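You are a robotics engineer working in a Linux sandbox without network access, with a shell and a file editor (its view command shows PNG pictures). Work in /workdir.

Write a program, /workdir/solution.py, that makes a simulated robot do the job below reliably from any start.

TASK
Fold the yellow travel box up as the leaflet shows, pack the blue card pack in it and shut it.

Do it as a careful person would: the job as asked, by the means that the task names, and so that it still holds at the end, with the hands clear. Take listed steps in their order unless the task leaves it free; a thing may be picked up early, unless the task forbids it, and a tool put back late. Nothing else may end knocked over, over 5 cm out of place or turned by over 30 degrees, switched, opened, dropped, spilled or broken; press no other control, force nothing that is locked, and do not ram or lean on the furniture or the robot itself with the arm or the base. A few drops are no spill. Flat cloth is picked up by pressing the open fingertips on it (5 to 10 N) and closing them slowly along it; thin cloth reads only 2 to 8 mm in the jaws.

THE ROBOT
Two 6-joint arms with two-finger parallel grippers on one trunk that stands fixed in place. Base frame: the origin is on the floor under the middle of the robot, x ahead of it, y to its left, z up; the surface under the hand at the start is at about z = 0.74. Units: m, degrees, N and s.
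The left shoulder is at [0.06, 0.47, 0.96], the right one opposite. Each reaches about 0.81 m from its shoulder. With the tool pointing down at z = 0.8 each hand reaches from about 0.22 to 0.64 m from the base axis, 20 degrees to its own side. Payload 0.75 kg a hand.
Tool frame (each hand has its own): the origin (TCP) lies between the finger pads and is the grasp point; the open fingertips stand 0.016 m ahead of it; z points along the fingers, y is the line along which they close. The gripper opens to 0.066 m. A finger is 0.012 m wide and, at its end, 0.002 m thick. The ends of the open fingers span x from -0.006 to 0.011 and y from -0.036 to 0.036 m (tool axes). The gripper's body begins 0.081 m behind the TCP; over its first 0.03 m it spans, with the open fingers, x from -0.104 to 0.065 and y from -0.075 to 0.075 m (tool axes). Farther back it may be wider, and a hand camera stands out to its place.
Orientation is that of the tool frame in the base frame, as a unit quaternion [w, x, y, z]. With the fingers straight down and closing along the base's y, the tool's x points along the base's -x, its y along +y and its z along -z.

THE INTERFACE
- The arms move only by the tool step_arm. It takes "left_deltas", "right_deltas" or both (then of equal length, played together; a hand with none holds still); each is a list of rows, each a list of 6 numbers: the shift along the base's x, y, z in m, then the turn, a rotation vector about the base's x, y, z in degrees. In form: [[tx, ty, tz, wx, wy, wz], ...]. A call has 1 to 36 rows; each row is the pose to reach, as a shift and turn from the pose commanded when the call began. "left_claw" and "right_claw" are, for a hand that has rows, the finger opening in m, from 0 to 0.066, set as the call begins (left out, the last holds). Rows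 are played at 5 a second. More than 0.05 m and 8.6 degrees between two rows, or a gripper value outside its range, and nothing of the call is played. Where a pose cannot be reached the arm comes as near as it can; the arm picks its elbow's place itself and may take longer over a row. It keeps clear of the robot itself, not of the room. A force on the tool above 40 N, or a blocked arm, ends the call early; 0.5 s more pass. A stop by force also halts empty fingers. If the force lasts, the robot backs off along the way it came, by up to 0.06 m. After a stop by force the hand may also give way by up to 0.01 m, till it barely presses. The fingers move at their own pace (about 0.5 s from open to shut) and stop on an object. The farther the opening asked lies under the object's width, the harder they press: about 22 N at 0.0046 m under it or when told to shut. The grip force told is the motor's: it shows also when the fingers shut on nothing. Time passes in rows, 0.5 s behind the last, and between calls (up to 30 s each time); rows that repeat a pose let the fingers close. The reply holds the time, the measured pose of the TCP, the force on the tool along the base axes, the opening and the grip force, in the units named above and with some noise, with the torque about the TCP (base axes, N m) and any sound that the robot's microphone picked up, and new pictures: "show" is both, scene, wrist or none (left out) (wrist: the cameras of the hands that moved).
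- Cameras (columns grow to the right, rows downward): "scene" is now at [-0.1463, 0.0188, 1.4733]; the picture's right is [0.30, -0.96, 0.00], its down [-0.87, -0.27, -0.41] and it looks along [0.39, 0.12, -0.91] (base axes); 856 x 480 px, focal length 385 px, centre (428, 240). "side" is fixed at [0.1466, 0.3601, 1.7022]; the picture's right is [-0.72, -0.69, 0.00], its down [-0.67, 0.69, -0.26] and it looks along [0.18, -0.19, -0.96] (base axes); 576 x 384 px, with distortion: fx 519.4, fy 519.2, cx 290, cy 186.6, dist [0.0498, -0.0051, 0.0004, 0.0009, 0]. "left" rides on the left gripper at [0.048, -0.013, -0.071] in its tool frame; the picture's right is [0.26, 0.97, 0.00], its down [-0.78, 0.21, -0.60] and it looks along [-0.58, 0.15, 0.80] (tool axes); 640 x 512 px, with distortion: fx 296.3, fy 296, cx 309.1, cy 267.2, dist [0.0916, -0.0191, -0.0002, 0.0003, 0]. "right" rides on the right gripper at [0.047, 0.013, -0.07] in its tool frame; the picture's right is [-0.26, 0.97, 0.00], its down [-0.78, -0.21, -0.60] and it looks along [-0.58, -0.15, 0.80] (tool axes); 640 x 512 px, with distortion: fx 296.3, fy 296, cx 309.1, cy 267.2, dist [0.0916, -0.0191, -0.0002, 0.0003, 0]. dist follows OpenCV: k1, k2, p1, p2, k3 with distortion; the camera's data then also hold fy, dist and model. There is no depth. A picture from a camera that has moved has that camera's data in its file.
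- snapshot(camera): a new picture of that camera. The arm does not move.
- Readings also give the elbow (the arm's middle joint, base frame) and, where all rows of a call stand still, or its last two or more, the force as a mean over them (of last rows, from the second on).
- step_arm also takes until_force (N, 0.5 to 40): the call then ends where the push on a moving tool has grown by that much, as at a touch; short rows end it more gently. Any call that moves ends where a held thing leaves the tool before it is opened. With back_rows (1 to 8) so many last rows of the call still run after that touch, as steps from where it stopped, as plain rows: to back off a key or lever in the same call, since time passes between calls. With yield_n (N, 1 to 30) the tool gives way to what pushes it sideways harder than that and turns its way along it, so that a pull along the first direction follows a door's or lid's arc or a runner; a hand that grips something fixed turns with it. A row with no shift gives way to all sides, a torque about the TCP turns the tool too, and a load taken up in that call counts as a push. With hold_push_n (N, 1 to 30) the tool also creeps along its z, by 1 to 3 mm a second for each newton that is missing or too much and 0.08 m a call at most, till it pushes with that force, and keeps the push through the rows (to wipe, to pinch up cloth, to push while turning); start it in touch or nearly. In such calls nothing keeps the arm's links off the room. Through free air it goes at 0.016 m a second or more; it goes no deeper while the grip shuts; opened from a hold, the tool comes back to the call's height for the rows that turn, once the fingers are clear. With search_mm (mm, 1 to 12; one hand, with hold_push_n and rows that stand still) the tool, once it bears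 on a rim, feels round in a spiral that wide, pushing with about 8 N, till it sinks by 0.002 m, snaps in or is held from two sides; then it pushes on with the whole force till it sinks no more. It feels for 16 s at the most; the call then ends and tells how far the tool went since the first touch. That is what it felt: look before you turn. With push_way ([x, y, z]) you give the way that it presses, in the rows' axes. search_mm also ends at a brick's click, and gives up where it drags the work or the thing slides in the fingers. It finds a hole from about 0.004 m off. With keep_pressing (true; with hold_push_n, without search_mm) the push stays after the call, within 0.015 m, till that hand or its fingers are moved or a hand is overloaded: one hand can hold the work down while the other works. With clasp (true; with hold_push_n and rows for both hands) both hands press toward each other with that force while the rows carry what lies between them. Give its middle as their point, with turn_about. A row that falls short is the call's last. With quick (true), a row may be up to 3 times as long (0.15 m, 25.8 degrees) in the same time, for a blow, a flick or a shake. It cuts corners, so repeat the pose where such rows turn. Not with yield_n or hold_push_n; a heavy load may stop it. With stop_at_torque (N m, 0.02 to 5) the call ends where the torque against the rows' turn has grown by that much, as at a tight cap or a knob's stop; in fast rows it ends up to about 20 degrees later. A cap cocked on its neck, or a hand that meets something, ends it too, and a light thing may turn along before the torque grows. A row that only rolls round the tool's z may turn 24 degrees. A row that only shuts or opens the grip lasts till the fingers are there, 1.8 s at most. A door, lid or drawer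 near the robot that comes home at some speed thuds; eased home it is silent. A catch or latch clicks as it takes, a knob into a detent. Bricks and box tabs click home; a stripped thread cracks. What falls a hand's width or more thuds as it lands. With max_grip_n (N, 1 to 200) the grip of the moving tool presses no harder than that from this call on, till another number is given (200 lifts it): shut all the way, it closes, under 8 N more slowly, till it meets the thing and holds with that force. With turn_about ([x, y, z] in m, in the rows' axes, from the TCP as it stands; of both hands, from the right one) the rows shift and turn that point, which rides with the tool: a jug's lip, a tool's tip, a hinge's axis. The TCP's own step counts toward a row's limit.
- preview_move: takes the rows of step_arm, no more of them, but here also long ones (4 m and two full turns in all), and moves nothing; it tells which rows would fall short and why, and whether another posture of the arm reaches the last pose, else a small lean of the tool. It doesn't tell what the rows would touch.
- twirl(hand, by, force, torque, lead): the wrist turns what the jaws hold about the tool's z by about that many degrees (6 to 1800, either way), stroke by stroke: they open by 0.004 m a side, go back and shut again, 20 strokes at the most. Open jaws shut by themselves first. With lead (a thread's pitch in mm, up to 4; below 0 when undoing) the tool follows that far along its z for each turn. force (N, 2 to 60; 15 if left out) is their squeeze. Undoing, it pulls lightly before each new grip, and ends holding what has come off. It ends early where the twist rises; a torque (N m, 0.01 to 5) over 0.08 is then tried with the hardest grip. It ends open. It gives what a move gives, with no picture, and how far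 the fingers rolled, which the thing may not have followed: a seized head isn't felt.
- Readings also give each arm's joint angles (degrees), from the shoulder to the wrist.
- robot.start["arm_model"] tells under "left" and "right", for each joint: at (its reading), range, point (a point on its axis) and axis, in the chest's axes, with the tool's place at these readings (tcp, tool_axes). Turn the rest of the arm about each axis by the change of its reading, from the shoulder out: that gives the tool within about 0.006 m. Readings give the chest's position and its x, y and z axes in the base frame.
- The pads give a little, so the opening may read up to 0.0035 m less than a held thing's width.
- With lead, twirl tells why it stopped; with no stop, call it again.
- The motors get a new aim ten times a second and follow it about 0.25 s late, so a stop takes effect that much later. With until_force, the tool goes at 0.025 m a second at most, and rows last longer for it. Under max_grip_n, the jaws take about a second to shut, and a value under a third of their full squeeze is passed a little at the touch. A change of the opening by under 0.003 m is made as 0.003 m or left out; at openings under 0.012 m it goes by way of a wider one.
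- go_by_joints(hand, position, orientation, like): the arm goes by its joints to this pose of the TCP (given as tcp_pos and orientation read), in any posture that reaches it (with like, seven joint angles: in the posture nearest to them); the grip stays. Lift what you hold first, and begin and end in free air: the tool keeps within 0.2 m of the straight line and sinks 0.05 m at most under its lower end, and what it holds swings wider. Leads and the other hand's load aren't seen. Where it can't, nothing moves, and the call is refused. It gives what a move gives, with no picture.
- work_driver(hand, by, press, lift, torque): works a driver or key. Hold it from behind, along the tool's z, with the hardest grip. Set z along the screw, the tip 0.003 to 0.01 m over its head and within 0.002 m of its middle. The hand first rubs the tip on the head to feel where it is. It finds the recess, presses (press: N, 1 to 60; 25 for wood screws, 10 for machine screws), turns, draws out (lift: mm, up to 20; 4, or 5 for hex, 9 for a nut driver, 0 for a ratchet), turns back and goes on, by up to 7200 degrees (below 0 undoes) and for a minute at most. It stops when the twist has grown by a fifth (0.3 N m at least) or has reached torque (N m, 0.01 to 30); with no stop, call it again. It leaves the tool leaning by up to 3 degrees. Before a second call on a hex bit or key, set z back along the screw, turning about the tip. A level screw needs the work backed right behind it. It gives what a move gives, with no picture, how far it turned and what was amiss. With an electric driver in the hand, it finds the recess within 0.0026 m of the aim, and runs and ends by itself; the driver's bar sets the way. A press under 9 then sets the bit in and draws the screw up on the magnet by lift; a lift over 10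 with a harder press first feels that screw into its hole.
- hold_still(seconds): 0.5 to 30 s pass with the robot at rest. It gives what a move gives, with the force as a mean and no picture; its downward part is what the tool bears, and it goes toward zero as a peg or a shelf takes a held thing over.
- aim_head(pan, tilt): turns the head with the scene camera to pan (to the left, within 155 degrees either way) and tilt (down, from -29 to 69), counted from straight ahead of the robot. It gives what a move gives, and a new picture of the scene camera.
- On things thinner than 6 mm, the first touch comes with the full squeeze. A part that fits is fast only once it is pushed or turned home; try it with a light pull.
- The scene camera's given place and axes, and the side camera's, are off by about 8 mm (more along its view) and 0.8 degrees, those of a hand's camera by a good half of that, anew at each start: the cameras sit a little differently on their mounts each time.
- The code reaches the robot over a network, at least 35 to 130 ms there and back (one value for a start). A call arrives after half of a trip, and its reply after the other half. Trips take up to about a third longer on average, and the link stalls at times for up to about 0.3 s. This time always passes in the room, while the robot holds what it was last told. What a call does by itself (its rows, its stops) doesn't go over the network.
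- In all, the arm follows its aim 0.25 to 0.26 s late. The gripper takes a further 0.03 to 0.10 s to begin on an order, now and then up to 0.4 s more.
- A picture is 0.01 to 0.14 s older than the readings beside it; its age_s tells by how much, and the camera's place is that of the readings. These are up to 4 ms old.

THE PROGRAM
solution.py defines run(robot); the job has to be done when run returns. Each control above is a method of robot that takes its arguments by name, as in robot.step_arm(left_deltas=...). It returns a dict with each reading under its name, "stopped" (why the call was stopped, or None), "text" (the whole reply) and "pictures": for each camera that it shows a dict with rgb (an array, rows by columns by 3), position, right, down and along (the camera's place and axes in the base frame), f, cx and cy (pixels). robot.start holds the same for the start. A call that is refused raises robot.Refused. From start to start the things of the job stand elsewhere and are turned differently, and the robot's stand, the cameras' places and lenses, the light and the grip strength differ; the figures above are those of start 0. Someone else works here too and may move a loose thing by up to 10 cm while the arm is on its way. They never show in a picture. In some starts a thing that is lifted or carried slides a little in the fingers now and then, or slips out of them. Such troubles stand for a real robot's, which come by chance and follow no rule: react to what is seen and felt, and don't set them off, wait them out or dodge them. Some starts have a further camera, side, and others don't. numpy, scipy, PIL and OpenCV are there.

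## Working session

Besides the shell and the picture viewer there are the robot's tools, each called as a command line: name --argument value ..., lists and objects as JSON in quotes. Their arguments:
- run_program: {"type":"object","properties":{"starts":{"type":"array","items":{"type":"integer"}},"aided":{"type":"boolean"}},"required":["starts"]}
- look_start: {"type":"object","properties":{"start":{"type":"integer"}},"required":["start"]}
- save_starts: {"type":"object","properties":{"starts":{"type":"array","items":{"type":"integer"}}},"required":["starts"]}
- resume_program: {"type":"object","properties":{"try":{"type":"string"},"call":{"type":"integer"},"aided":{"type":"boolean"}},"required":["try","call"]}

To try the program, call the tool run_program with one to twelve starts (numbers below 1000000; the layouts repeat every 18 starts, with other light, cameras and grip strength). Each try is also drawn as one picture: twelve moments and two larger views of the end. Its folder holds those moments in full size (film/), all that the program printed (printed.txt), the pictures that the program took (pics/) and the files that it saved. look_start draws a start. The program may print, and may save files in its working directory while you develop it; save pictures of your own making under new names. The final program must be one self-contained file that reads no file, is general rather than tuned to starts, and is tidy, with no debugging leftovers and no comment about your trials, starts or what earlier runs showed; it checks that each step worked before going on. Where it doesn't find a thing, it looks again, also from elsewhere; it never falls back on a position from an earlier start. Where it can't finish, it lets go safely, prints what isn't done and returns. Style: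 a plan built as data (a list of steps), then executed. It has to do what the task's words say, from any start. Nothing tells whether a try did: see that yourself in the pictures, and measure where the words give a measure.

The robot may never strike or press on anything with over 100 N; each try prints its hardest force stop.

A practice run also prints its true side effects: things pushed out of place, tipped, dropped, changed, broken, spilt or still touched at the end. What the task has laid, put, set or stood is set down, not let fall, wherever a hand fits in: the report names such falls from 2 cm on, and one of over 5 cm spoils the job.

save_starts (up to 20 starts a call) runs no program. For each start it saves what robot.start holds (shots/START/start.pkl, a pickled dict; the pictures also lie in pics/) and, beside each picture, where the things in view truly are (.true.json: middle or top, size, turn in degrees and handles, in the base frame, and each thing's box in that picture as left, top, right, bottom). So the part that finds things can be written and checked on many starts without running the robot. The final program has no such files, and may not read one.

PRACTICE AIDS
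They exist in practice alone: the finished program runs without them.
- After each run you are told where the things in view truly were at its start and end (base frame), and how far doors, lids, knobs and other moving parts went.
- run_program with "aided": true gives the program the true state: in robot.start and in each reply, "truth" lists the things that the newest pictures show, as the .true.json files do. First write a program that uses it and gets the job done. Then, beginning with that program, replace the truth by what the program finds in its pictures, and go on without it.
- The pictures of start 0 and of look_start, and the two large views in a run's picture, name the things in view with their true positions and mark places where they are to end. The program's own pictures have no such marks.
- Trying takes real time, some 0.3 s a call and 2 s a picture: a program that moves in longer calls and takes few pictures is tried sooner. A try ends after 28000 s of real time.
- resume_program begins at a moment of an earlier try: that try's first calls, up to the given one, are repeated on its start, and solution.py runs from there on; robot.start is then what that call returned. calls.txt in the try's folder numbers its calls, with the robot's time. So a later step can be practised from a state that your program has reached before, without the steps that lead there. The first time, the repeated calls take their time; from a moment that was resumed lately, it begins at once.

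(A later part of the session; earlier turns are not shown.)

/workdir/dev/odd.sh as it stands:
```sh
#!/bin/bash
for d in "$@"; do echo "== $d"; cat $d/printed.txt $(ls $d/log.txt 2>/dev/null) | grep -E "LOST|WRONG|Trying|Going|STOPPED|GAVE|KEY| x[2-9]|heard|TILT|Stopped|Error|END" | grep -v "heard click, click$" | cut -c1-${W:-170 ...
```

```bash
cd /workdir && wc -l src/*.py && dev/odd.sh runs/103_start* | head -100 && cat dev/build.py
```

```text
   183 src/10_geometry.py
   120 src/20_box.py
   352 src/30_vision.py
    66 src/35_things.py
    56 src/38_room.py
   201 src/40_motion.py
   326 src/45_bench.py
   684 src/50_job.py
   109 src/60_plan.py
  2097 total
== runs/103_start216
#2 c16 square the blank up x2: box 272 62 -1
END box [0.359, 0.011, 0.741] 3 t0 front=90 lbe=90 lfe=90 li=91 lo=89 lt=88 lw=90 lid=91 rbe=90 ri=92 ro=89 rt=87 rw=89
== runs/103_start217
END box [0.357, 0.025, 0.741] 1 t0 lbe=90 lfe=90 li=91 lo=89 lt=88 lw=89 lid=91 rbe=90 rfe=90 ri=92 ro=89 rt=88 rw=90
== runs/103_start219
#2 c16 square the blank up x2: box 335 67 0
   c133 left back ear: exp 89 got 97 true 90 (calls 3 left lead 14) WRONG
END box [0.357, 0.012, 0.741] 6 t0 lbe=90 lfe=90 li=92 lo=89 lt=88 lw=90 lid=91 rbe=90 rfe=90 ri=92 ro=89 rt=88 rw=90
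== runs/103_start220
   c90 fit left 138 0.42 LOST
#9 c72 crease the front wall x2: box 405 33 -5 back=48 lfe=-10 rfe=-10
   c201 fit left 52 0.37 LOST
END box [0.361, 0.015, 0.741] 6 t0 lbe=90 lfe=90 li=92 lo=89 lt=88 lw=89 lid=91 rbe=90 rfe=90 ri=92 ro=89 rt=88 rw=92
== runs/103_start221
#2 c16 square the blank up x2: box 269 67 -2
END box [0.357, 0.016, 0.741] 3 t0 front=89 lbe=90 lfe=90 li=92 lo=89 lt=88 lw=90 lid=91 rbe=90 ri=92 ro=89 rt=88 rw=90 tf=88
== runs/103_start222
END box [0.357, 0.014, 0.741] 4 t0 front=89 lbe=90 lfe=90 li=92 lo=89 lt=88 lw=89 lid=91 rbe=90 rfe=90 ri=92 ro=89 rt=87 rw=92
== runs/103_start224
END box [0.354, 0.028, 0.741] 3 t0 front=89 lbe=90 lfe=90 li=92 lo=89 lt=88 lw=90 lid=91 rbe=90 ri=92 ro=89 rt=88 rw=90
== runs/103_start225
#1 c9 slide the pack out of th x2: box 285 12 17
   c168 right back ear: exp 89 got 97 true 90 (calls 3 right lead 18) WRONG
   c379 fit left 27 0.36 LOST
END box [0.353, 0.013, 0.741] 4 t0 lbe=90 lfe=90 li=92 lo=89 lt=88 lw=89 lid=91 rbe=90 rfe=90 ri=92 ro=89 rt=88 rw=89
== runs/103_start227
#16 c155 lean the lid back x2: box 399 45 1 lid=-8(-13!) lfe=94 lw=17 rbe=92
END box [0.357, 0.029, 0.741] 2 t0 lbe=90 lfe=90 li=92 lo=89 lt=87 lw=92 lid=91 rbe=90 rfe=90 ri=92 ro=89 rt=88 rw=92
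== runs/103_start229
END box [0.351, 0.012, 0.741] 4 t0 lbe=90 lfe=90 li=92 lo=89 lt=88 lw=90 lid=91 rbe=90 rfe=90 ri=92 ro=89 rt=88 rw=91
import sys,glob
s=''.join(open(f).read() for f in sorted(glob.glob('/workdir/src/*.py')))
open('/workdir/dev/core.py','w').write(s+'\n'+open('/workdir/dev/harness.py').read())
if len(sys.argv)>1: s+='\n'+open('/workdir/dev/harness.py').read()+'\n'+open(sys.argv[1]).read()
else: s=''.join(l for l in s.splitlines(True) if not l.rstrip().endswith('#DEV'))
open('/workdir/solution.py','w').write(s)
compile(s,'solution.py','exec')
```

```bash
cd /workdir && cp -r src src_v6 && python3 dev/build.py && wc solution.py && grep -n '#DEV' src/*.py | cut -c1-160; sed -n 1,420p solution.py
```

```text
  2093  12977 107712 solution.py
src/30_vision.py:325:        view.matched = pixels[agree]  #DEV
src/45_bench.py:87:                self.chosen = (clear, cost, ease / DEG)  #DEV
src/45_bench.py:178:        self.seen = (best[0].sum(), best[0].sum() / max(1, len(best[0])))  #DEV
src/45_bench.py:216:            self.lead = (camera, peak, support.max() - support[np.abs(degrees - peak) > 10].max())  #DEV
"""Folds the yellow travel box as the leaflet shows, packs the blue card pack and shuts the lid."""
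import re
from contextlib import suppress
from dataclasses import dataclass, field, replace
from functools import lru_cache
from itertools import product, repeat

import cv2
import numpy as np
from scipy.ndimage import map_coordinates
from scipy.optimize import minimize
from scipy.spatial import ConvexHull, cKDTree
from scipy.spatial.distance import cdist
from scipy.spatial.transform import Rotation

MM = 0.001
DEG = np.pi / 180
HANDS = ("left", "right")
SIDE = {"left": 1, "right": -1}
TABLE_Z = 0.74
X, Y, Z = np.eye(3)


class Failed(Exception):
    """A step could not be done."""


class NoRoom(Failed):
    """Nothing was moved, as no way was clear."""


# ---------------------------------------------------------------- geometry

def turn(vector):
    """Rotation matrix of a rotation vector (radians)."""
    x, y, z = vector
    angle = np.sqrt(x * x + y * y + z * z)
    if angle < 1e-12:
        return np.eye(3)
    k = np.array([[0, -z, y], [z, 0, -x], [-y, x, 0]]) / angle
    return np.eye(3) + np.sin(angle) * k + (1 - np.cos(angle)) * k @ k


def rotvec(matrix):
    return Rotation.from_matrix(matrix).as_rotvec()


def unit(vector):
    vector = np.asarray(vector, float)
    return vector / np.linalg.norm(vector, axis=-1, keepdims=True)


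def bearing(degrees):
    return np.array([np.cos(degrees * DEG), np.sin(degrees * DEG), 0])


class Pose:
    """A rigid transform; `a @ b` chains two of them and `a(points)` maps points."""

    def __init__(self, p=(0, 0, 0), R=np.eye(3)):
        self.p, self.R = np.array(p, float), np.array(R, float)

    def __matmul__(self, other):
        return Pose(self.R @ other.p + self.p, self.R @ other.R)

    def __call__(self, points):
        return np.asarray(points) @ self.R.T + self.p

    def inverse(self):
        return Pose(-self.R.T @ self.p, self.R.T)

    def toward(self, other, share):
        return Pose(self.p + share * (other.p - self.p), turn(share * rotvec(other.R @ self.R.T)) @ self.R)

    def gap(self, other):
        return np.linalg.norm(other.p - self.p), np.linalg.norm(rotvec(other.R @ self.R.T))


def about(point, vector):
    """The turn by a rotation vector about a point."""
    R = turn(vector)
    return Pose(point - R @ point, R)


class Kinematics:
    """One arm's six joints, from the model that the robot gives."""
    JOINTS = [0, 1, 3, 4, 5, 6]

    def __init__(self, start, hand):
        model = start["arm_model"][hand]
        chest = Pose(start["chest position"], np.array(start["chest axes"]).T)
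        self.zero = np.array(model["at"])[self.JOINTS] * DEG
        self.range = np.array(model["range"])[self.JOINTS] * DEG
        self.points = chest(np.array(model["point"])[self.JOINTS])
        self.axes = unit(np.array(model["axis"])[self.JOINTS] @ chest.R.T)
        self.tool = chest @ Pose(model["tcp"], turn(rotvec(np.array(model["tool_axes"]).T)))

    def forward(self, q):
        """The tool's pose, and each joint's axis and a point on it."""
        link, axes, points = Pose(), [], []
        for axis, point, angle in zip(self.axes, self.points, q - self.zero):
            axes.append(link.R @ axis)
            points.append(link(point))
            link = link @ about(point, axis * angle)
        return link @ self.tool, np.array(axes), np.array(points)

    def pose(self, q):
        return self.forward(q)[0]

    def solve(self, goal, q):
        """The joint angles nearest to q that give the pose, and how far they miss it."""
        q = np.array(q, float)
        for _ in range(40):
            pose, axes, points = self.forward(q)
            miss = np.r_[goal.p - pose.p, 0.2 * rotvec(goal.R @ pose.R.T)]
            if np.abs(miss).max() < 1e-5:
                break
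            J = np.vstack([np.cross(axes, pose.p - points).T, 0.2 * axes.T])
            step = np.linalg.solve(J.T @ J + 1e-5 * np.eye(6), J.T @ miss)
            q = np.clip(q + step * min(1, 0.3 / np.abs(step).max()), *self.range.T)
        return q, np.linalg.norm(miss)

    def posture(self, goal):
        """The joint angles for a pose with the elbow up and the wrist bent down, and how far they miss it."""
        q = np.array([0, 20, 80, 0, 80, 0]) * DEG
        ahead, wanted = (point - self.points[0] for point in (self.pose(q).p, goal(-WRIST * Z)))
        q[0] = np.arctan2(np.cross(ahead, wanted) @ self.axes[0], ahead[:2] @ wanted[:2])
        tool, axes, _ = self.forward(q)
        upright = Pose(goal(-WRIST * Z) + WRIST * tool.R[:, 2], tool.R)
        q = self.solve(upright, q)[0]
        tool, axes, _ = self.forward(q)
        forearm, along = axes[3] * np.sign(axes[3] @ wanted), goal.R[:, 2]
        pitch_axis = np.cross(forearm, along) * np.sign(np.cross(forearm, tool.R[:, 2]) @ axes[4])
        q[3] += np.arctan2(np.cross(axes[4], pitch_axis) @ axes[3], axes[4] @ pitch_axis)
        q[4] = np.arccos(np.clip(forearm @ along, -1, 1))
        tool, axes, _ = self.forward(q)
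        q[5] += np.arctan2(np.cross(tool.R[:, 0], goal.R[:, 0]) @ axes[5], tool.R[:, 0] @ goal.R[:, 0])
        return self.solve(goal, q)

    def ease(self, q):
        """How far the joints are from their limits, from a straight wrist and from a stretched elbow."""
        return min((self.range[:, 1] - q).min(), (q - self.range[:, 0]).min(), q[4] - 10 * DEG, q[2] - 20 * DEG)

    def gravity(self, q):
        """Roughly the torque of the arm's weight on each joint (N m)."""
        pose, axes, points = self.forward(q)
        masses = [(1, 0.8, (points[1] + points[2]) / 2), (2, 0.35, 0.7 * points[2] + 0.3 * points[4]),
                  (3, 0.4, 0.25 * points[2] + 0.75 * points[4]), (4, 0.1, points[4]),
                  (5, 0.65, pose([-0.015, 0, -0.1]))]
        torque = np.zeros(6)
        for link, mass, place in masses:
            arms = np.cross(place - points[:link + 1], -9.81 * mass * Z)
            torque[:link + 1] += (axes[:link + 1] * arms).sum(1)
        return torque


# The gripper, in its tool frame.
TIP_Z = 16 * MM
TIP_X = 3.7 * MM
WRIST = 206 * MM
WIDE_OPEN = 0.066


def finger_corner(back, side, face, sign, width):
    """A corner of a finger's section `back` from its tip: side -1/+1 along x, face 0 inner, 1 outer."""
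    x = -1.5 * MM - 0.34 * back if side < 0 else 8.9 * MM + 0.19 * back
    return np.array([x, sign * (width / 2 + (0.46 if face else 0.09) * back), TIP_Z - back])


def block(xs, ys, zs):
    return np.array([[x, y, z] for x in xs for y in ys for z in zs]) * MM


def gripper_parts(width):
    """Corners of the convex parts of a hand."""
    parts = []
    for sign in (1, -1):
        inner = sign * (width / 2 / MM + np.array([5, 26]))
        parts.append(np.array([finger_corner(back, side, face, sign, width)
                               for back in (0, 48 * MM) for side in (-1, 1) for face in (0, 1)]))
        parts.append(np.vstack([parts[-1][4:], block((-22, 33), inner, (-42, -52)), block((-20, 20), inner, (-70,))]))
    return parts + [block((-28, 25), (-75, 75), (-100, -70)), block((-35, 35), (-38, 38), (-200, -100)),
                    block((-104, -28), (-24, 24), (-132, -86)), block((25, 66), (-26, 26), (-90, -64))]


# ---------------------------------------------------------------- the box
# Its frame: origin in the middle of the floor, u toward the lid, v to the left, w up. Outlines are in mm.

CARD = 1.6 * MM


@dataclass
class Panel:
    parent: str
    pivot: np.ndarray
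    axis: np.ndarray
    outline: np.ndarray

    def middle(self):
        return np.array([*self.outline.mean(0), 0])


def make_panels():
    def mirrored(half):
        return half + [(u, -v) for u, v in half[::-1]]

    def panel(parent, pivot, axis, outline):
        return Panel(parent, np.array([*pivot, 0]) * MM, axis, np.array(outline, float) * MM)

    ear = [(57.5, 88.4), (57.5, 135.5), (61, 139), (86.5, 139), (100, 114), (101.5, 88.4)]
    inner = [(53.3, 142.6), (50.6, 188), (41, 188), (39.5, 190), (20.5, 190), (19, 188)]
    panels = {
        "floor": panel(None, (0, 0), Z, mirrored([(-56, 90.6), (56, 90.6)])),
        "front": panel("floor", (-56, 0), Y, mirrored(
            [(-92, 1.5), (-93.5, 5.5), (-97.5, 9.5), (-103, 11), (-103, 88.4), (-56, 88.4)])),
        "back": panel("floor", (56, 0), -Y, mirrored([(56, 88.4), (103, 88.4), (103, 82.8)])),
        "lid": panel("back", (103, 0), -Y, mirrored([(103, 82.8), (212.7, 82.8), (212.7, 77)])),
        "tuck": panel("lid", (212.7, 0), -Y, mirrored([(212.7, 77), (235, 77), (245, 74), (252, 67), (254.7, 57)])),
    }
    for hand, sign in SIDE.items():
        for name, parent, hinge, outline in [
            ("front ear", "front", 88.4, [(-u, v) for u, v in ear]),
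            ("back ear", "back", 88.4, ear),
            ("outer", "floor", 90.6, [(-55.8, 90.6), (-55.8, 137.8), (55.8, 137.8), (55.8, 90.6)]),
            ("top", hand + " outer", 137.8, [(-53.5, 137.8), (-53.5, 142.6), (53.5, 142.6), (53.5, 137.8)]),
            ("inner", hand + " top", 142.6, inner + [(-u, v) for u, v in inner[::-1]]),
            ("wing", "lid", 82.8, [(104.5, 82.8), (107, 92), (115.5, 102), (130, 112.5), (155, 120.5),
                                   (196.5, 120.5), (209.5, 82.8)]),
        ]:
            panels[f"{hand} {name}"] = panel(parent, (0, sign * hinge), sign * X, [(u, sign * v) for u, v in outline])
    return panels


PANELS = make_panels()
NAMES = list(PANELS)
CREASES = NAMES[1:]
SLOTS = [np.array([(a * 18, b * 83), (a * 42, b * 83), (a * 42, b * 87), (a * 18, b * 87)]) * MM
         for a in (1, -1) for b in (1, -1)]


def carried_by(name):
    """The creases that move a panel."""
    return [] if name == "floor" else [name] + carried_by(PANELS[name].parent)


@lru_cache
def moved_by(crease):
    """The panels that a crease moves."""
    return [name for name in CREASES if crease in carried_by(name)]


def fold(frame, angles):
    """Each panel's pose, for the box's frame and its creases' angles."""
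    poses = {"floor": frame}
    for name in CREASES:
        panel = PANELS[name]
        poses[name] = poses[panel.parent] @ about(panel.pivot, panel.axis * angles.get(name, 0))
    return poses


class Blank:
    """The flat blank as a map of panels, and points along the panels' rims."""
    CELL = 0.25 * MM
    CORNER = np.array([-110, -200]) * MM

    def __init__(self):
        self.map = np.full((1600, 1500), -1, np.int32)
        loops = [(k, PANELS[name].outline) for k, name in enumerate(NAMES)] + [(-1, slot) for slot in SLOTS]
        for label, loop in loops:
            cv2.fillPoly(self.map, [np.int32(np.round((loop - self.CORNER) / self.CELL))], label)
        rims = []
        for label, loop in loops:
            for a, b in zip(loop, np.roll(loop, -1, 0)):
                count = int(np.linalg.norm(b - a) / (3 * MM))
                normal = unit([b[1] - a[1], a[0] - b[0]])
                for share in (np.arange(count) + 0.5) / max(count, 1):
                    point = a + share * (b - a)
                    out = normal if self.label(point - 0.6 * MM * normal) == max(label, 0) else -normal
                    beyond = self.label(point + 0.6 * MM * out)
                    if beyond < max(label, 0):
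                        rims.append((max(label, 0), beyond, *point, 0, *out, 0))
        rims = np.array(rims)
        self.panel, self.hinged = rims[:, 0].astype(int), rims[:, 1] >= 0
        self.point, self.normal = rims[:, 2:5], rims[:, 5:]

    def label(self, points):
        cells = np.nan_to_num((np.asarray(points)[..., :2] - self.CORNER) / self.CELL + 0.5)
        cells = np.clip(cells, 0, [1499, 1599]).astype(int)
        return self.map[cells[..., 1], cells[..., 0]]

    def cast(self, poses, origin, rays, panels=NAMES):
        """The first panel that each ray meets (-1 for none), and how far off."""
        label, reach = np.full(rays.shape[:-1], -1), np.full(rays.shape[:-1], np.inf)
        for name in panels:
            k = NAMES.index(name)
            start, way = poses[name].inverse()(origin), rays @ poses[name].R
            length = -start[2] / np.where(np.abs(way[..., 2]) < 1e-9, 1e-9, way[..., 2])
            hit = (length > 0) & (length < reach) & (self.label(start + length[..., None] * way) == k)
            label[hit], reach[hit] = k, length[hit]
        return label, reach


BLANK = Blank()


# ---------------------------------------------------------------- seeing

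class View:
    """One picture with its lens, and the readings of the arms when it was taken."""

    def __init__(self, camera, picture, joints, widths):
        self.camera, self.joints, self.widths = camera, joints, widths
        self.rgb = picture["rgb"]
        self.focal = np.array([picture["f"], picture.get("fy", picture["f"])])
        self.centre = np.array([picture["cx"], picture["cy"]])
        self.dist = np.array(picture.get("dist", np.zeros(5)), float)
        axes = np.array([picture["right"], picture["down"], picture["along"]]).T
        self.stated = Pose(picture["position"], turn(rotvec(axes)))
        smooth = cv2.GaussianBlur(self.rgb.astype(np.float32), (0, 0), 0.7)
        red, green, blue = np.moveaxis(smooth, -1, 0)
        self.bright = smooth.max(-1)
        self.light = np.log(red + green + 20)
        self.yellow = (green - blue) / (green + blue + 10)
        self.blue = (blue - red) / (blue + red + 10)
        self.robot = None

    def project(self, pose, points):
        local = pose.inverse()(points)
        flat = local[..., :2] / np.maximum(local[..., 2:], 1e-3)
        square = np.minimum((flat ** 2).sum(-1, keepdims=True), 3)
        return flat * (1 + self.dist[0] * square + self.dist[1] * square ** 2) * self.focal + self.centre

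    def rays(self, pose, pixels):
        bent = (np.asarray(pixels) - self.centre) / self.focal
        flat = bent
        for _ in range(5):
            square = np.minimum((flat ** 2).sum(-1, keepdims=True), 3)
            flat = bent / (1 + self.dist[0] * square + self.dist[1] * square ** 2)
        return unit(np.concatenate([flat, np.ones_like(flat[..., :1])], -1) @ pose.R.T)

    def inside(self, pixels, margin=3):
        return ((pixels > margin) & (pixels < np.array(self.rgb.shape[1::-1]) - 1 - margin)).all(-1)

    def across(self, pose, points, tangents):
        """Where lines show: pixels, the picture's normals, and the pixels that they move per metre."""
        pixels = self.project(pose, points)
        slopes = np.stack([self.project(pose, points + 1e-5 * axis) - pixels for axis in (X, Y, Z)], -1) / 1e-5
        along = np.einsum("nij,nj->ni", slopes, tangents)
        normals = unit(along[:, ::-1] * [1, -1] + 1e-9)
        return pixels, normals, np.einsum("ni,nij->nj", normals, slopes)


def sample(image, pixels):
    return map_coordinates(image, [pixels[..., 1], pixels[..., 0]], order=1, mode="nearest")


def find_steps(profiles, reach, usable=True):
    """The strongest fall in each profile (half-pixel samples, centred): its offset in pixels and its size."""
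    falls = (profiles[:, :-6] - profiles[:, 6:]) * usable
    offsets = (np.arange(falls.shape[1]) - (falls.shape[1] - 1) / 2) / 2
    best = (falls * (np.abs(offsets) <= reach[:, None]) / (1 + (offsets / reach[:, None]) ** 2 / 2)).argmax(1)
    rows = np.arange(len(best))
    window = profiles[rows[:, None], best[:, None] + np.arange(7)]
    share = np.clip((window - window[:, -1:]) / (window[:, :1] - window[:, -1:] + 1e-9), 0, 1)
    return offsets[best] + (share.sum(1) - 3.5) / 2, falls[rows, best]


def leeway(J, P, scale):
    """How many pixels each edge may lie from where it is expected."""
    return np.clip(scale * np.sqrt(np.maximum(((J @ P) * J).sum(1), 0)) + 2, 2, 40)


def lines_across(pixels, normals, reach):
    span = np.ceil(reach.max(initial=0)) + 2
    return pixels[:, None] + normals[:, None] * np.arange(-span, span + 0.1, 0.5)[:, None]


def card_edges(view, pixels, normals, reach, bare):
    """How far out along each normal the card's edge shows, and whether it shows at all."""
    line = lines_across(pixels, normals, reach)
    yellow, light, bright = (sample(image, line) for image in (view.yellow, view.light, view.bright))
    seen = view.inside(line, 1)
    card = seen[:, :-6] & seen[:, 6:] & (yellow[:, :-6] > 0.3)
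    miss, fall = find_steps(yellow, reach, card & (bright[:, 6:] > 25))
    both = card & (yellow[:, 6:] > 0.3)
    (darker, down), (lighter, rise) = find_steps(light, reach, both), find_steps(-light, reach, both)
    return np.where(bare, miss, np.where(down > rise, darker, lighter)), np.where(bare, fall > 0.13, np.maximum(down, rise) > 0.07)


def edge_strength(view, pixels, normals, bare):
    """How plainly a card's edge shows at each pixel (0 to 1)."""
    line = pixels[:, None] + normals[:, None] * np.arange(-4, 4.1, 0.5)[:, None]
    yellow, light = sample(view.yellow, line), sample(view.light, line)
    against_table = (yellow[:, :-6] - yellow[:, 6:]) / 0.2
    against_card = np.abs(light[:, :-6] - light[:, 6:]) * (yellow[:, 6:] > 0.3) / 0.15
    strength = np.clip(np.where(bare[:, None], against_table, against_card), 0, 1) * (yellow[:, :-6] > 0.3)
    return (strength * np.exp(-np.arange(-2.5, 2.6, 0.5) ** 2 / 8)).max(1)


def blocked(hulls, origin, rays):
    """Which rays meet one of the convex bodies, each given by its planes."""
    hit = np.zeros(rays.shape[:-1], bool)
    for planes in hulls:
        room, speed = -(planes[:, :3] @ origin + planes[:, 3]), rays @ planes[:, :3].T
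        length = room / np.where(np.abs(speed) < 1e-9, 1e-9, speed)
        enter = np.where(speed < 0, length, 0).max(-1)
        hit |= (enter < np.where(speed >= 0, length, np.inf).min(-1)) & (enter > 0)
    return hit


def hull(corners, margin):
    return ConvexHull(corners).equations - [0, 0, 0, margin]


class Belief:
    """What is known of the box and of the robot's own errors, kept as an extended Kalman filter."""
    OFFSETS = {"left": slice(0, 6), "right": slice(6, 12)}
    MOUNT = {"left": slice(12, 18), "right": slice(18, 24), "scene": slice(24, 30)}
    BOX = slice(30, 36)
    ANGLES = slice(36, 36 + len(CREASES))
```

```bash
cd /workdir && sed -n 420,870p solution.py
```

```text
    ANGLES = slice(36, 36 + len(CREASES))
    SLOP = slice(ANGLES.stop, ANGLES.stop + 6)

    def __init__(self, kinematics):
        self.kinematics, self.locked = kinematics, set()
        self.x = np.zeros(self.SLOP.stop)
        self.x[self.BOX][:3] = 0.35, 0, TABLE_Z + CARD / 2
        spread = np.zeros_like(self.x)
        for hand in HANDS:
            spread[self.OFFSETS[hand]] = np.array([1, 1, 1, 2.5, 2.5, 2.5]) * DEG
            spread[self.MOUNT[hand]] = [5 * MM] * 3 + [0.4 * DEG] * 3
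        spread[self.MOUNT["scene"]] = [8 * MM, 8 * MM, 12 * MM] + [0.8 * DEG] * 3
        spread[self.BOX] = [0, 0, 1 * MM, 0, 0, 0]
        self.P = np.diag(spread ** 2 + 1e-12)

    def frame(self):
        x = self.x[self.BOX]
        return Pose(x[:3], turn([x[3], x[4], 0]) @ turn(x[5] * Z))

    def heading(self):
        return self.x[self.BOX][5] / DEG

    def angles(self):
        return dict(zip(CREASES, self.x[self.ANGLES]))

    def poses(self):
        return fold(self.frame(), self.angles())

    def angle(self, name):
        """A crease's angle and its uncertainty, in degrees."""
        k = self.ANGLES.start + CREASES.index(name)
        return self.x[k] / DEG, np.sqrt(self.P[k, k]) / DEG

    def forget(self, k, value, spread):
        self.x[k] = value
        self.P[k, :] = self.P[:, k] = 0
        self.P[k, k] = spread ** 2 + 1e-12

    def expect(self, name, degrees, spread):
        self.forget(self.ANGLES.start + CREASES.index(name), degrees * DEG, spread * DEG)

    def expect_all(self, angles):
        for name, degrees in angles.items():
            self.expect(name, degrees, 5)

    def place(self, x, y, yaw, spread, turned):
        for k, value, doubt in ((0, x, spread), (1, y, spread), (5, yaw, turned)):
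            self.forget(self.BOX.start + k, value, doubt)

    def lock(self, *names):
        """These creases are held square from now on."""
        self.locked |= set(names)
        for name in names:
            self.expect(name, 90, 1)

    def doubt(self, spread, crept):
        """The box may have slid by so much, and its loose bent creases may have crept."""
        for k, doubt in ((0, spread), (1, spread), (5, spread / 0.12)):
            self.P[self.BOX.start + k, self.BOX.start + k] += doubt ** 2
        for k, name in enumerate(CREASES, self.ANGLES.start):
            if abs(self.x[k]) > 3 * DEG and name not in self.locked:
                self.P[k, k] += crept ** 2 * (self.P[k, k] < 3 * crept ** 2)

    def tool(self, hand, joints):
        return self.kinematics[hand].pose(joints + self.x[self.OFFSETS[hand]])

    def camera(self, view):
        """The camera's true pose, and the screw (spin, shift at the origin) by which each state moves it."""
        screws, pose = np.zeros((len(self.x), 6)), view.stated
        if view.camera in HANDS:
            arm, joints = self.kinematics[view.camera], view.joints[view.camera]
            tool, axes, points = arm.forward(joints + self.x[self.OFFSETS[view.camera]])
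            pose = tool @ arm.pose(joints).inverse() @ pose
            screws[self.OFFSETS[view.camera]] = np.hstack([axes, np.cross(points, axes)])
        for part in (self.MOUNT[view.camera], self.SLOP):
            pose = pose @ Pose(self.x[part][:3], turn(self.x[part][3:]))
            screws[part] = np.block([[np.zeros((3, 3)), pose.R.T], [pose.R.T, np.cross(pose.p, pose.R.T)]])
        return pose, screws

    def robot_hulls(self, view):
        hulls = []
        for hand in HANDS:
            joints = view.joints[hand] + self.x[self.OFFSETS[hand]]
            tool, _, points = self.kinematics[hand].forward(joints)
            parts = gripper_parts(view.widths[hand])
            if hand == view.camera:
                hulls += [hull(tool(part), 1 * MM) for part in parts[:4]]
                continue
            hulls += [hull(tool(part), 5 * MM) for part in parts]
            cube = block((-40, 40), (-40, 40), (-40, 40))
            hulls += [hull(np.vstack([cube + points[a], cube + points[b]]), 0) for a, b in ((1, 2), (2, 4))]
        if view.camera == "scene":
            hulls.append(hull(block((-300, 175), (-620, 620), (815, 835)), 3 * MM))
        return hulls

    def in_sight(self, view, pixels):
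        """Which pixels lie in the picture and not on the robot."""
        if view.robot is None:
            camera = self.camera(view)[0]
            cells = np.moveaxis(np.mgrid[0:view.rgb.shape[0]:4, 0:view.rgb.shape[1]:4][::-1], 0, -1) + 1.5
            view.robot = blocked(self.robot_hulls(view), camera.p, view.rays(camera, cells)).astype(np.float32)
        return view.inside(pixels) & (sample(view.robot, (pixels - 1.5) / 4) < 0.3)

    def rims(self, view, camera, poses, panels=NAMES):
        """The rim points of some panels that ought to show as edges: their panels, places, pixels,
        outward normals in the picture, pixels moved per metre, and whether no card lies behind them."""
        keep = np.flatnonzero(np.isin(BLANK.panel, [NAMES.index(name) for name in panels]))
        own, hinged = BLANK.panel[keep], BLANK.hinged[keep]
        axes, origins = np.array([poses[name].R for name in NAMES]), np.array([poses[name].p for name in NAMES])
        points = np.einsum("nij,nj->ni", axes[own], BLANK.point[keep]) + origins[own]
        outward, up = np.einsum("nij,nj->ni", axes[own], BLANK.normal[keep]), axes[own, :, 2]
        sight = unit(camera.p - points)
        points = points - up * (np.sign((sight * up).sum(1) * (sight * outward).sum(1)) * CARD / 2 * ~hinged)[:, None]
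        pixels, normals, pull = view.across(camera, points, np.cross(up, outward))
        flip = np.sign((pull * outward).sum(1))[:, None]
        normals, pull = normals * flip, pull * flip
        beside = pixels[:, None] + normals[:, None] * np.array([-4, -2.5, 2.5, 4])[:, None]
        clear = self.in_sight(view, beside[:, [0, 3]]).all(1) & (camera.inverse()(points)[:, 2] > 0.03) & (sample(view.blue, beside[:, 0]) < 0.18)
        label, reach = np.full((len(own), 4), -1), np.zeros((len(own), 4))
        label[clear], reach[clear] = BLANK.cast(poses, camera.p, view.rays(camera, beside[clear]))
        clear &= (label[:, :2] == own[:, None]).all(1) & (label[:, 2] == label[:, 3]) & (label[:, 2] != own)
        bare = label[:, 2] < 0
        creased = hinged & (np.abs((axes[label[:, 2], :, 2] * up).sum(1)) < 0.85)
        clear &= bare | creased | (~hinged & (reach[:, 2] > np.linalg.norm(points - camera.p, axis=1) + 6 * MM))
        return own[clear], points[clear], pixels[clear], normals[clear], pull[clear], bare[clear]

    def box_edges(self, view, P, scale):
        """How far the box's edges show from where they are expected, and how that hangs on the state."""
        (camera, screws), poses = self.camera(view), self.poses()
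        own, points, pixels, normals, pull, bare = self.rims(view, camera, poses)
        J = -np.hstack([np.cross(points, pull), pull]) @ screws.T
        J[:, self.BOX] = np.hstack([pull, np.cross(points - poses["floor"].p, pull)])
        for k, name in enumerate(CREASES):
            moved = np.isin(own, [NAMES.index(each) for each in moved_by(name)])
            axis, pivot = poses[name].R @ PANELS[name].axis, poses[name](PANELS[name].pivot)
            J[:, self.ANGLES.start + k] = moved * (np.cross(axis, points - pivot) * pull).sum(1)
        miss, found = card_edges(view, pixels, normals, leeway(J, P, scale), bare)
        noise = np.hypot(np.where(bare, 1.0, 2.0), 0.35 * MM * np.linalg.norm(pull, axis=1))
        return J, miss, noise, found, pixels + normals * miss[:, None]

    def support(self, view, crease, degrees):
        """How well a picture bears out each of some angles of a crease: by the yellow that its panels cover, and by their edges.
        Of the lid's edges only those against the room count, as its print looks like the others."""
        camera, poses, panels = self.camera(view)[0], self.poses(), moved_by(crease)
        middle = poses[crease](PANELS[crease].middle()) - camera.p
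        step = max(1.5, 3.5 * MM * view.focal[0] / np.linalg.norm(middle))
        pixels = np.mgrid[0:view.rgb.shape[1]:step, 0:view.rgb.shape[0]:step].reshape(2, -1).T
        rays = view.rays(camera, pixels)
        evidence = np.clip((sample(view.yellow, pixels) - 0.33) / 0.08, -1, 1) * np.clip((sample(view.bright, pixels) - 20) / 25, 0, 1)
        telling = (np.linalg.norm(np.cross(rays, middle), axis=1) < 0.24) & self.in_sight(view, pixels)
        others = [name for name in NAMES if name not in panels]
        telling[telling] = BLANK.cast(poses, camera.p, rays[telling], others)[0] < 0
        evidence, rays, scores = evidence[telling], rays[telling], []
        for angle in degrees:
            poses = fold(self.frame(), self.angles() | {crease: angle * DEG})
            _, _, pixels, normals, pull, bare = self.rims(view, camera, poses, panels)
            edges = edge_strength(view, pixels, normals, bare) - np.where(bare, 0.55, 0.6)
            within = pixels - normals * (2.5 + 3 * MM * np.linalg.norm(pull, axis=1, keepdims=True) * (crease == "lid"))
            counts = np.where(bare, BLANK.cast(poses, camera.p, view.rays(camera, within), others)[0] < 0, crease != "lid")
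            scores.append(0.15 * evidence[BLANK.cast(poses, camera.p, rays, panels)[0] >= 0].sum() + edges[counts].sum())
        return np.array(scores)

    def finger_edges(self, view, P, scale):
        """The same for the outline of the camera's own open fingers."""
        camera, screws = self.camera(view)
        tool = self.tool(view.camera, view.joints[view.camera])
        width, lines = view.widths[view.camera], []
        for sign in (1, -1):
            ends = [[finger_corner(back, side, face, sign, width) for back in (1 * MM, 36 * MM)]
                    for side, face in ((-1, 0), (1, 1))]
            ends.append([finger_corner(0, side, 0, sign, width) for side in (-1, 1)])
            middle = finger_corner(20 * MM, 1, 0, sign, width)
            for (a, b), count in zip(ends, (18, 18, 8)):
                lines += [(a + share * (b - a), b - a, middle) for share in np.linspace(0.1, 0.9, count)]
        points, tangents, middles = np.moveaxis(np.array(lines), 1, 0)
        points = tool(points)
        pixels, normals, pull = view.across(camera, points, unit(tangents) @ tool.R.T)
        flip = np.sign(((pixels - view.project(camera, tool(middles))) * normals).sum(1))[:, None]
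        normals, pull = normals * flip, pull * flip
        J = np.zeros((len(points), len(self.x)))
        mount = self.MOUNT[view.camera]
        J[:, mount] = -np.hstack([np.cross(points, pull), pull]) @ screws[mount].T
        reach = leeway(J, P, scale)
        bright = sample(view.bright, lines_across(pixels, normals, reach))
        miss, rise = find_steps(-bright, reach, bright[:, :-6] < 90)
        return J, miss, np.full(len(miss), 0.7), rise > 22, pixels + normals * miss[:, None]

    def fit(self, view, edges):
        """Takes in one picture. Tells for each edge point in view whether it shows where it is now expected."""
        slop = [0.6 * MM] * 3 + [0.15 * DEG] * 3 if view.camera in HANDS else [0.1 * MM] * 3 + [0.01 * DEG] * 3
        for k, spread in zip(range(self.SLOP.start, self.SLOP.stop), slop):
            self.forget(k, 0, spread)
        start, prior = self.x.copy(), self.P
        P = prior
        for narrow in (1, 0.6, 0.35, 0.2, 0.1, 0.03, 0, 0):
            J, miss, noise, found, pixels = edges(view, narrow ** 2 * prior + P * (narrow < 1), 2.5)
            target = miss + J @ (self.x - start)
            width = noise + narrow * np.sqrt(np.maximum(((J @ prior) * J).sum(1), 0))
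            left = miss
            for _ in range(6):
                weight = found / (1 + (left / width) ** 2) ** 2 / (8 * noise ** 2)
                P = np.linalg.solve(np.eye(len(start)) + prior @ J.T @ (J * weight[:, None]), prior)
                step = P @ J.T @ (weight * target)
                left = target - J @ step
                width = np.maximum(noise, 0.8 * width)
            self.x = start + step
        self.P = (P + P.T) / 2
        agree = found & (np.abs(left) < 1.5 * noise)
        return agree


def table_map(view, pose, height, cell):
    """The picture's pixel for each cell of a level grid, and the grid."""
    xs, ys = np.meshgrid(np.arange(-0.1, 1.0, cell), np.arange(-0.7, 0.8, cell), indexing="ij")
    grid = np.stack([xs, ys, np.full_like(xs, height)], -1)
    pixels = view.project(pose, grid)
    return pixels, grid, view.inside(pixels) & (pose.inverse()(grid)[..., 2] > 0.05)


def find_box(belief, view, headings):
    """How well the box's shape, folded as it now is, fits where it fits best (up to 1); that place, and the heading."""
    cell, camera, middle = 4 * MM, belief.camera(view)[0], belief.frame().p
    pixels, grid, seen = table_map(view, camera, TABLE_Z, cell)
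    bright = sample(view.bright, pixels)
    lit = seen & (bright > 0.45 * np.percentile(bright[seen], 90))
    evidence = (lit * np.clip((sample(view.yellow, pixels) - 0.33) / 0.08, -1, 1)).astype(np.float32)
    rays = unit(middle + np.moveaxis(np.mgrid[-72:73, -72:73, 0:1][..., 0], 0, -1) * cell - camera.p)
    best = (-np.inf,)
    for yaw in np.asarray(headings) * DEG:
        shape = np.float32(BLANK.cast(fold(Pose(middle, turn(yaw * Z)), belief.angles()), camera.p, rays)[0] >= 0)
        rim = cv2.dilate(shape, np.ones((9, 9))) - shape
        score = cv2.filter2D(evidence, -1, shape - rim, borderType=cv2.BORDER_CONSTANT) / (shape + rim).sum()
        at = np.unravel_index(score.argmax(), score.shape)
        best = max(best, (score[at], *grid[at][:2], yaw))
    return best


PACK = block((-37, 37), (-27, 27), (0, 24))


def blue_patches(view):
    """The pixels of the largest blue patches, by ever stricter measures of blue."""
    for least in (0.03, 0.16, 0.3):
        blue = cv2.morphologyEx(np.uint8((view.blue > least) & (view.bright > 25)), cv2.MORPH_OPEN, np.ones((3, 3)))
        _, labels, stats, _ = cv2.connectedComponentsWithStats(blue)
        for k in 1 + np.argsort(-stats[1:, cv2.CC_STAT_AREA])[:8]:
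            if np.percentile(view.blue[labels == k], 90) > 0.2:
                yield np.argwhere(labels == k)[:, ::-1]


def find_pack(belief, view):
    """The pose of the pack's underside on the table, and how well its shape fits there (up to 1)."""
    camera = belief.camera(view)[0]
    best = (0, None)
    for patch in blue_patches(view):
        middle = patch.mean(0)
        ray = view.rays(camera, middle)
        place = camera.p + ray * (TABLE_Z + 0.02 - camera.p[2]) / min(ray[2], -0.1)
        size = 0.07 * view.focal[0] / np.linalg.norm(place - camera.p)
        if not 0.15 < len(patch) / size ** 2 < 2 or not 0.1 < place[0] < 0.8 or abs(place[1]) > 0.6:
            continue
        zoom = 60 / size
        pixels = middle + np.stack(np.meshgrid(*[np.arange(-80, 80) / zoom] * 2), -1)
        tone = sample(view.blue, pixels)
        ground = max(np.median(tone), np.percentile(sample(view.blue, patch), 75) - 0.7)
        evidence = np.clip((tone - ground - 0.2) / 0.1, -1, 1)
        _, labels = cv2.connectedComponents(np.uint8(evidence > 0))
        cells = np.argwhere(labels == 1 + np.bincount(labels.ravel(), minlength=2)[1:].argmax())
        if len(cells) < 500:
            continue
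        cv2.fillConvexPoly(evidence, cv2.convexHull(np.int32(cells[:, ::-1])), 1)
        evidence *= belief.in_sight(view, pixels)
        outside = np.maximum(evidence, 0).sum()

        def misfit(x):
            corners = view.project(camera, Pose([*x[:2], TABLE_Z], turn(x[2] * 20 * Z))(PACK))
            outline = cv2.convexHull(np.int32(16 * (corners - pixels[0, 0]) * zoom))
            shape = cv2.fillConvexPoly(np.zeros((160, 160), np.uint8), outline, 255, cv2.LINE_AA, 4)
            return -(shape * evidence).sum() / 255 / max(outside, 0.7 * shape.sum() / 255)

        for yaw in np.arange(-60, 91, 30) * DEG:
            first = np.array([*place[:2], yaw / 20])
            fit = minimize(misfit, first, method="Nelder-Mead", options={
                "initial_simplex": first + np.vstack([np.zeros(3), 6 * MM * np.eye(3)]), "xatol": 1e-4})
            if -fit.fun > best[0]:
                best = (-fit.fun, Pose([*fit.x[:2], TABLE_Z], turn(np.arctan(np.tan(fit.x[2] * 20)) * Z)))
    return best


def find_leaflet(belief, view):
    """Points along the foot of the white leaflet that stands beyond the blank."""
    pixels, grid, seen = table_map(view, belief.camera(view)[0], TABLE_Z, 4 * MM)
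    blue, bright, yellow = (sample(image, pixels) for image in (view.blue, view.bright, view.yellow))
    table = seen & (yellow < 0.3) & (np.linalg.norm(grid - belief.frame()([0.1, 0, 0]), axis=-1) < 0.2)
    tone, light = np.median(blue[table]), np.median(bright[table])
    white = seen & (np.abs(blue - tone - 0.25) < 0.14) & (bright > 0.85 * light)
    white &= grid[..., 0] > belief.frame().p[0] + 0.15
    count, labels = cv2.connectedComponents(cv2.morphologyEx(np.uint8(white), cv2.MORPH_OPEN, np.ones((2, 2))))
    white &= (np.bincount(labels.ravel()) > 150)[labels] & (labels > 0)
    columns = np.flatnonzero(white.any(0))
    return grid[white.argmax(0)[columns], columns]


# ---------------------------------------------------------------- keeping clear
# Bodies are clouds of points on their surfaces.

SPACING = 9 * MM
AMPLE = 25 * MM


def surface(corners, spacing=SPACING):
    """Points all over a convex body."""
    points = []
    for a, b, c in corners[ConvexHull(corners).simplices]:
        count = int(np.linalg.norm([b - a, c - a, c - b], axis=1).max() / (0.7 * spacing)) + 1
        i, j = np.triu_indices(count + 1)
        points.append(a + (np.outer(j - i, b - a) + np.outer(i, c - a)) / count)
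    points = np.vstack(points)
    return np.vstack([corners, points[np.unique(np.round(points / spacing), axis=0, return_index=True)[1]]])


@lru_cache
def gripper_cloud(width, tips=True):
    cloud = np.vstack([surface(part) for part in gripper_parts(width)])
    return cloud if tips else cloud[cloud[:, 2] < -25 * MM]


def arm_cloud(kinematics, q, width, tips=True):
    """The hand and the forearm."""
    tool, axes, points = kinematics.forward(q)
    along = unit(points[4] - points[3])
    ring = np.array([turn(k * 30 * DEG * along) @ axes[4] for k in range(12)]) * 36 * MM
    forearm = points[4] + np.arange(-0.25, 0.04, 0.014)[:, None, None] * along + ring
    return np.vstack([tool(gripper_cloud(round(width, 2), tips)), forearm.reshape(-1, 3)])


PANEL_CLOUDS = {name: surface(np.vstack([np.c_[panel.outline, np.full(len(panel.outline), height)]
                                         for height in (-CARD / 2, CARD / 2)]), 5 * MM) for name, panel in PANELS.items()}
CLOSED_FINGERS = np.vstack([surface(part, 3 * MM) for part in gripper_parts(0)[0:4:2]])
ROBOT_PLATE = surface(block((130, 182), (-450, 450), (802, 840)))


def box_cloud(frame, angles, but=()):
    """Those parts of the box that stand off the table."""
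    cloud = np.vstack([pose(PANEL_CLOUDS[name]) for name, pose in fold(frame, angles).items() if name not in but])
    return cloud[cloud[:, 2] > frame.p[2] + 8 * MM]


class Room:
    """Things to keep clear of, the table included. The other arm gets a wider berth."""

    def __init__(self, *clouds, arm=()):
        self.trees = [(cKDTree(np.vstack(each)), berth) for each, berth in ((clouds, 0), (arm, 7 * MM)) if len(each)]

    def clearance(self, cloud):
        return min(AMPLE, cloud[:, 2].min() - TABLE_Z + 5 * MM,
                   *(tree.query(cloud, distance_upper_bound=AMPLE + berth)[0].min() - berth for tree, berth in self.trees))


# ---------------------------------------------------------------- moving

POINT_DOWN = np.diag([-1.0, 1, -1])


class Arm:
    """Keeps one arm's commanded joints, and leads them by their friction and sag."""
    FRICTION = np.array([0.3, 0.18, 0.25, 0.17, 0.15, 0.3]) * DEG
    FRICTION_PER_NM = np.array([0, 0.08, 0.06, 0, 0, 0]) * DEG
    SAG_PER_NM = np.array([0, 0.176, 0.155, 0.75, 0.5, 0]) * DEG
    GIVE_PER_NM = np.array([0.72, 0.22, 0.26, 1.1, 1.1, 0]) * DEG

    def __init__(self, start, hand):
        self.hand, self.kinematics = hand, Kinematics(start, hand)
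        self.read(start)
        self.rest()
        self.halted()

    def read(self, reply):
        w, *xyz = reply[self.hand + "_orientation"]
        pose = Pose(reply[self.hand + "_tcp_pos"], Rotation.from_quat([*xyz, w]).as_matrix())
        rough = np.array(reply[self.hand + "_joint angles"])[Kinematics.JOINTS] * DEG
        self.joints = self.kinematics.solve(pose, rough)[0]
        self.width = reply[self.hand + "_grip_width"]
        self.force = np.array(reply[self.hand + "_contact_force"])

    def rest(self):
        """Takes the measured joints as the aim."""
        self.aim, self.lead, self.strain, self.push = self.joints, np.zeros(6), np.zeros(6), np.zeros(3)

    def halted(self):
        """The robot has stopped the arm and holds it where it is, so its commanded pose is known only roughly."""
        self.command = self.kinematics.pose(self.joints - self.SAG_PER_NM * self.kinematics.gravity(self.joints))
        self.adrift = True

    def lacking(self):
        """The further push that would take the fingertips to where they were sent."""
        tool, axes, points = self.kinematics.forward(self.aim)
        levers = np.cross(axes, tool(TIP_Z * Z) - points)
        miss = tool(TIP_Z * Z) - self.kinematics.pose(self.joints)(TIP_Z * Z)
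        return np.linalg.solve(levers.T @ (levers * self.GIVE_PER_NM[:, None]), miss)

    def commands(self, path):
        """The poses to command so that the joints pass through the given angles, pushing with the given forces."""
        poses = []
        for q, push in path:
            tool, axes, points = self.kinematics.forward(q)
            torque, weight = np.cross(axes, tool(TIP_Z * Z) - points) @ push, self.kinematics.gravity(q)
            strain = self.GIVE_PER_NM * torque
            self.lead = np.clip(self.lead + (q + strain - self.aim - self.strain) / (0.15 * DEG), -1, 1)
            self.aim, self.strain, self.push = q, strain, push
            friction = self.FRICTION + self.FRICTION_PER_NM * np.abs(weight - torque)
            poses.append(self.kinematics.pose(q + strain - self.SAG_PER_NM * weight + friction * self.lead))
        return poses


def row_marks(spans):
    """For legs that take so many seconds: each row's leg, and how far along it the row lies."""
    times = np.r_[0, np.cumsum(np.maximum(spans, 1e-3))]
    marks = np.interp(np.linspace(0, times[-1], int(np.ceil(5 * times[-1])) + 1)[1:], times, range(len(times)))
    legs = np.minimum(marks.astype(int), len(spans) - 1)
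    return list(zip(legs, marks - legs))


class Rig:
    """The robot, moved in true places of the base frame."""

    def __init__(self, robot):
        self.robot, self.carrying, self.clicks = robot, False, 0
        self.arms = {hand: Arm(robot.start, hand) for hand in HANDS}
        self.belief = Belief({hand: arm.kinematics for hand, arm in self.arms.items()})

    def take(self, reply):
        for arm in self.arms.values():
            arm.read(reply)
        self.reply = reply
        self.clicks += str(reply.get("heard")).count("click")

    def tool(self, hand):
        """Where the hand is."""
        return self.belief.tool(hand, self.arms[hand].joints)

    def aim(self, hand):
        """Where the hand was last sent."""
        return self.belief.tool(hand, self.arms[hand].aim)

    def view(self, camera, reply=None):
        reply = reply or self.robot.snapshot(camera=camera)
        return View(camera, reply["pictures"][camera], {hand: arm.joints for hand, arm in self.arms.items()},
                    {hand: arm.width for hand, arm in self.arms.items()})

    def jump(self, hand, pose, **options):
```

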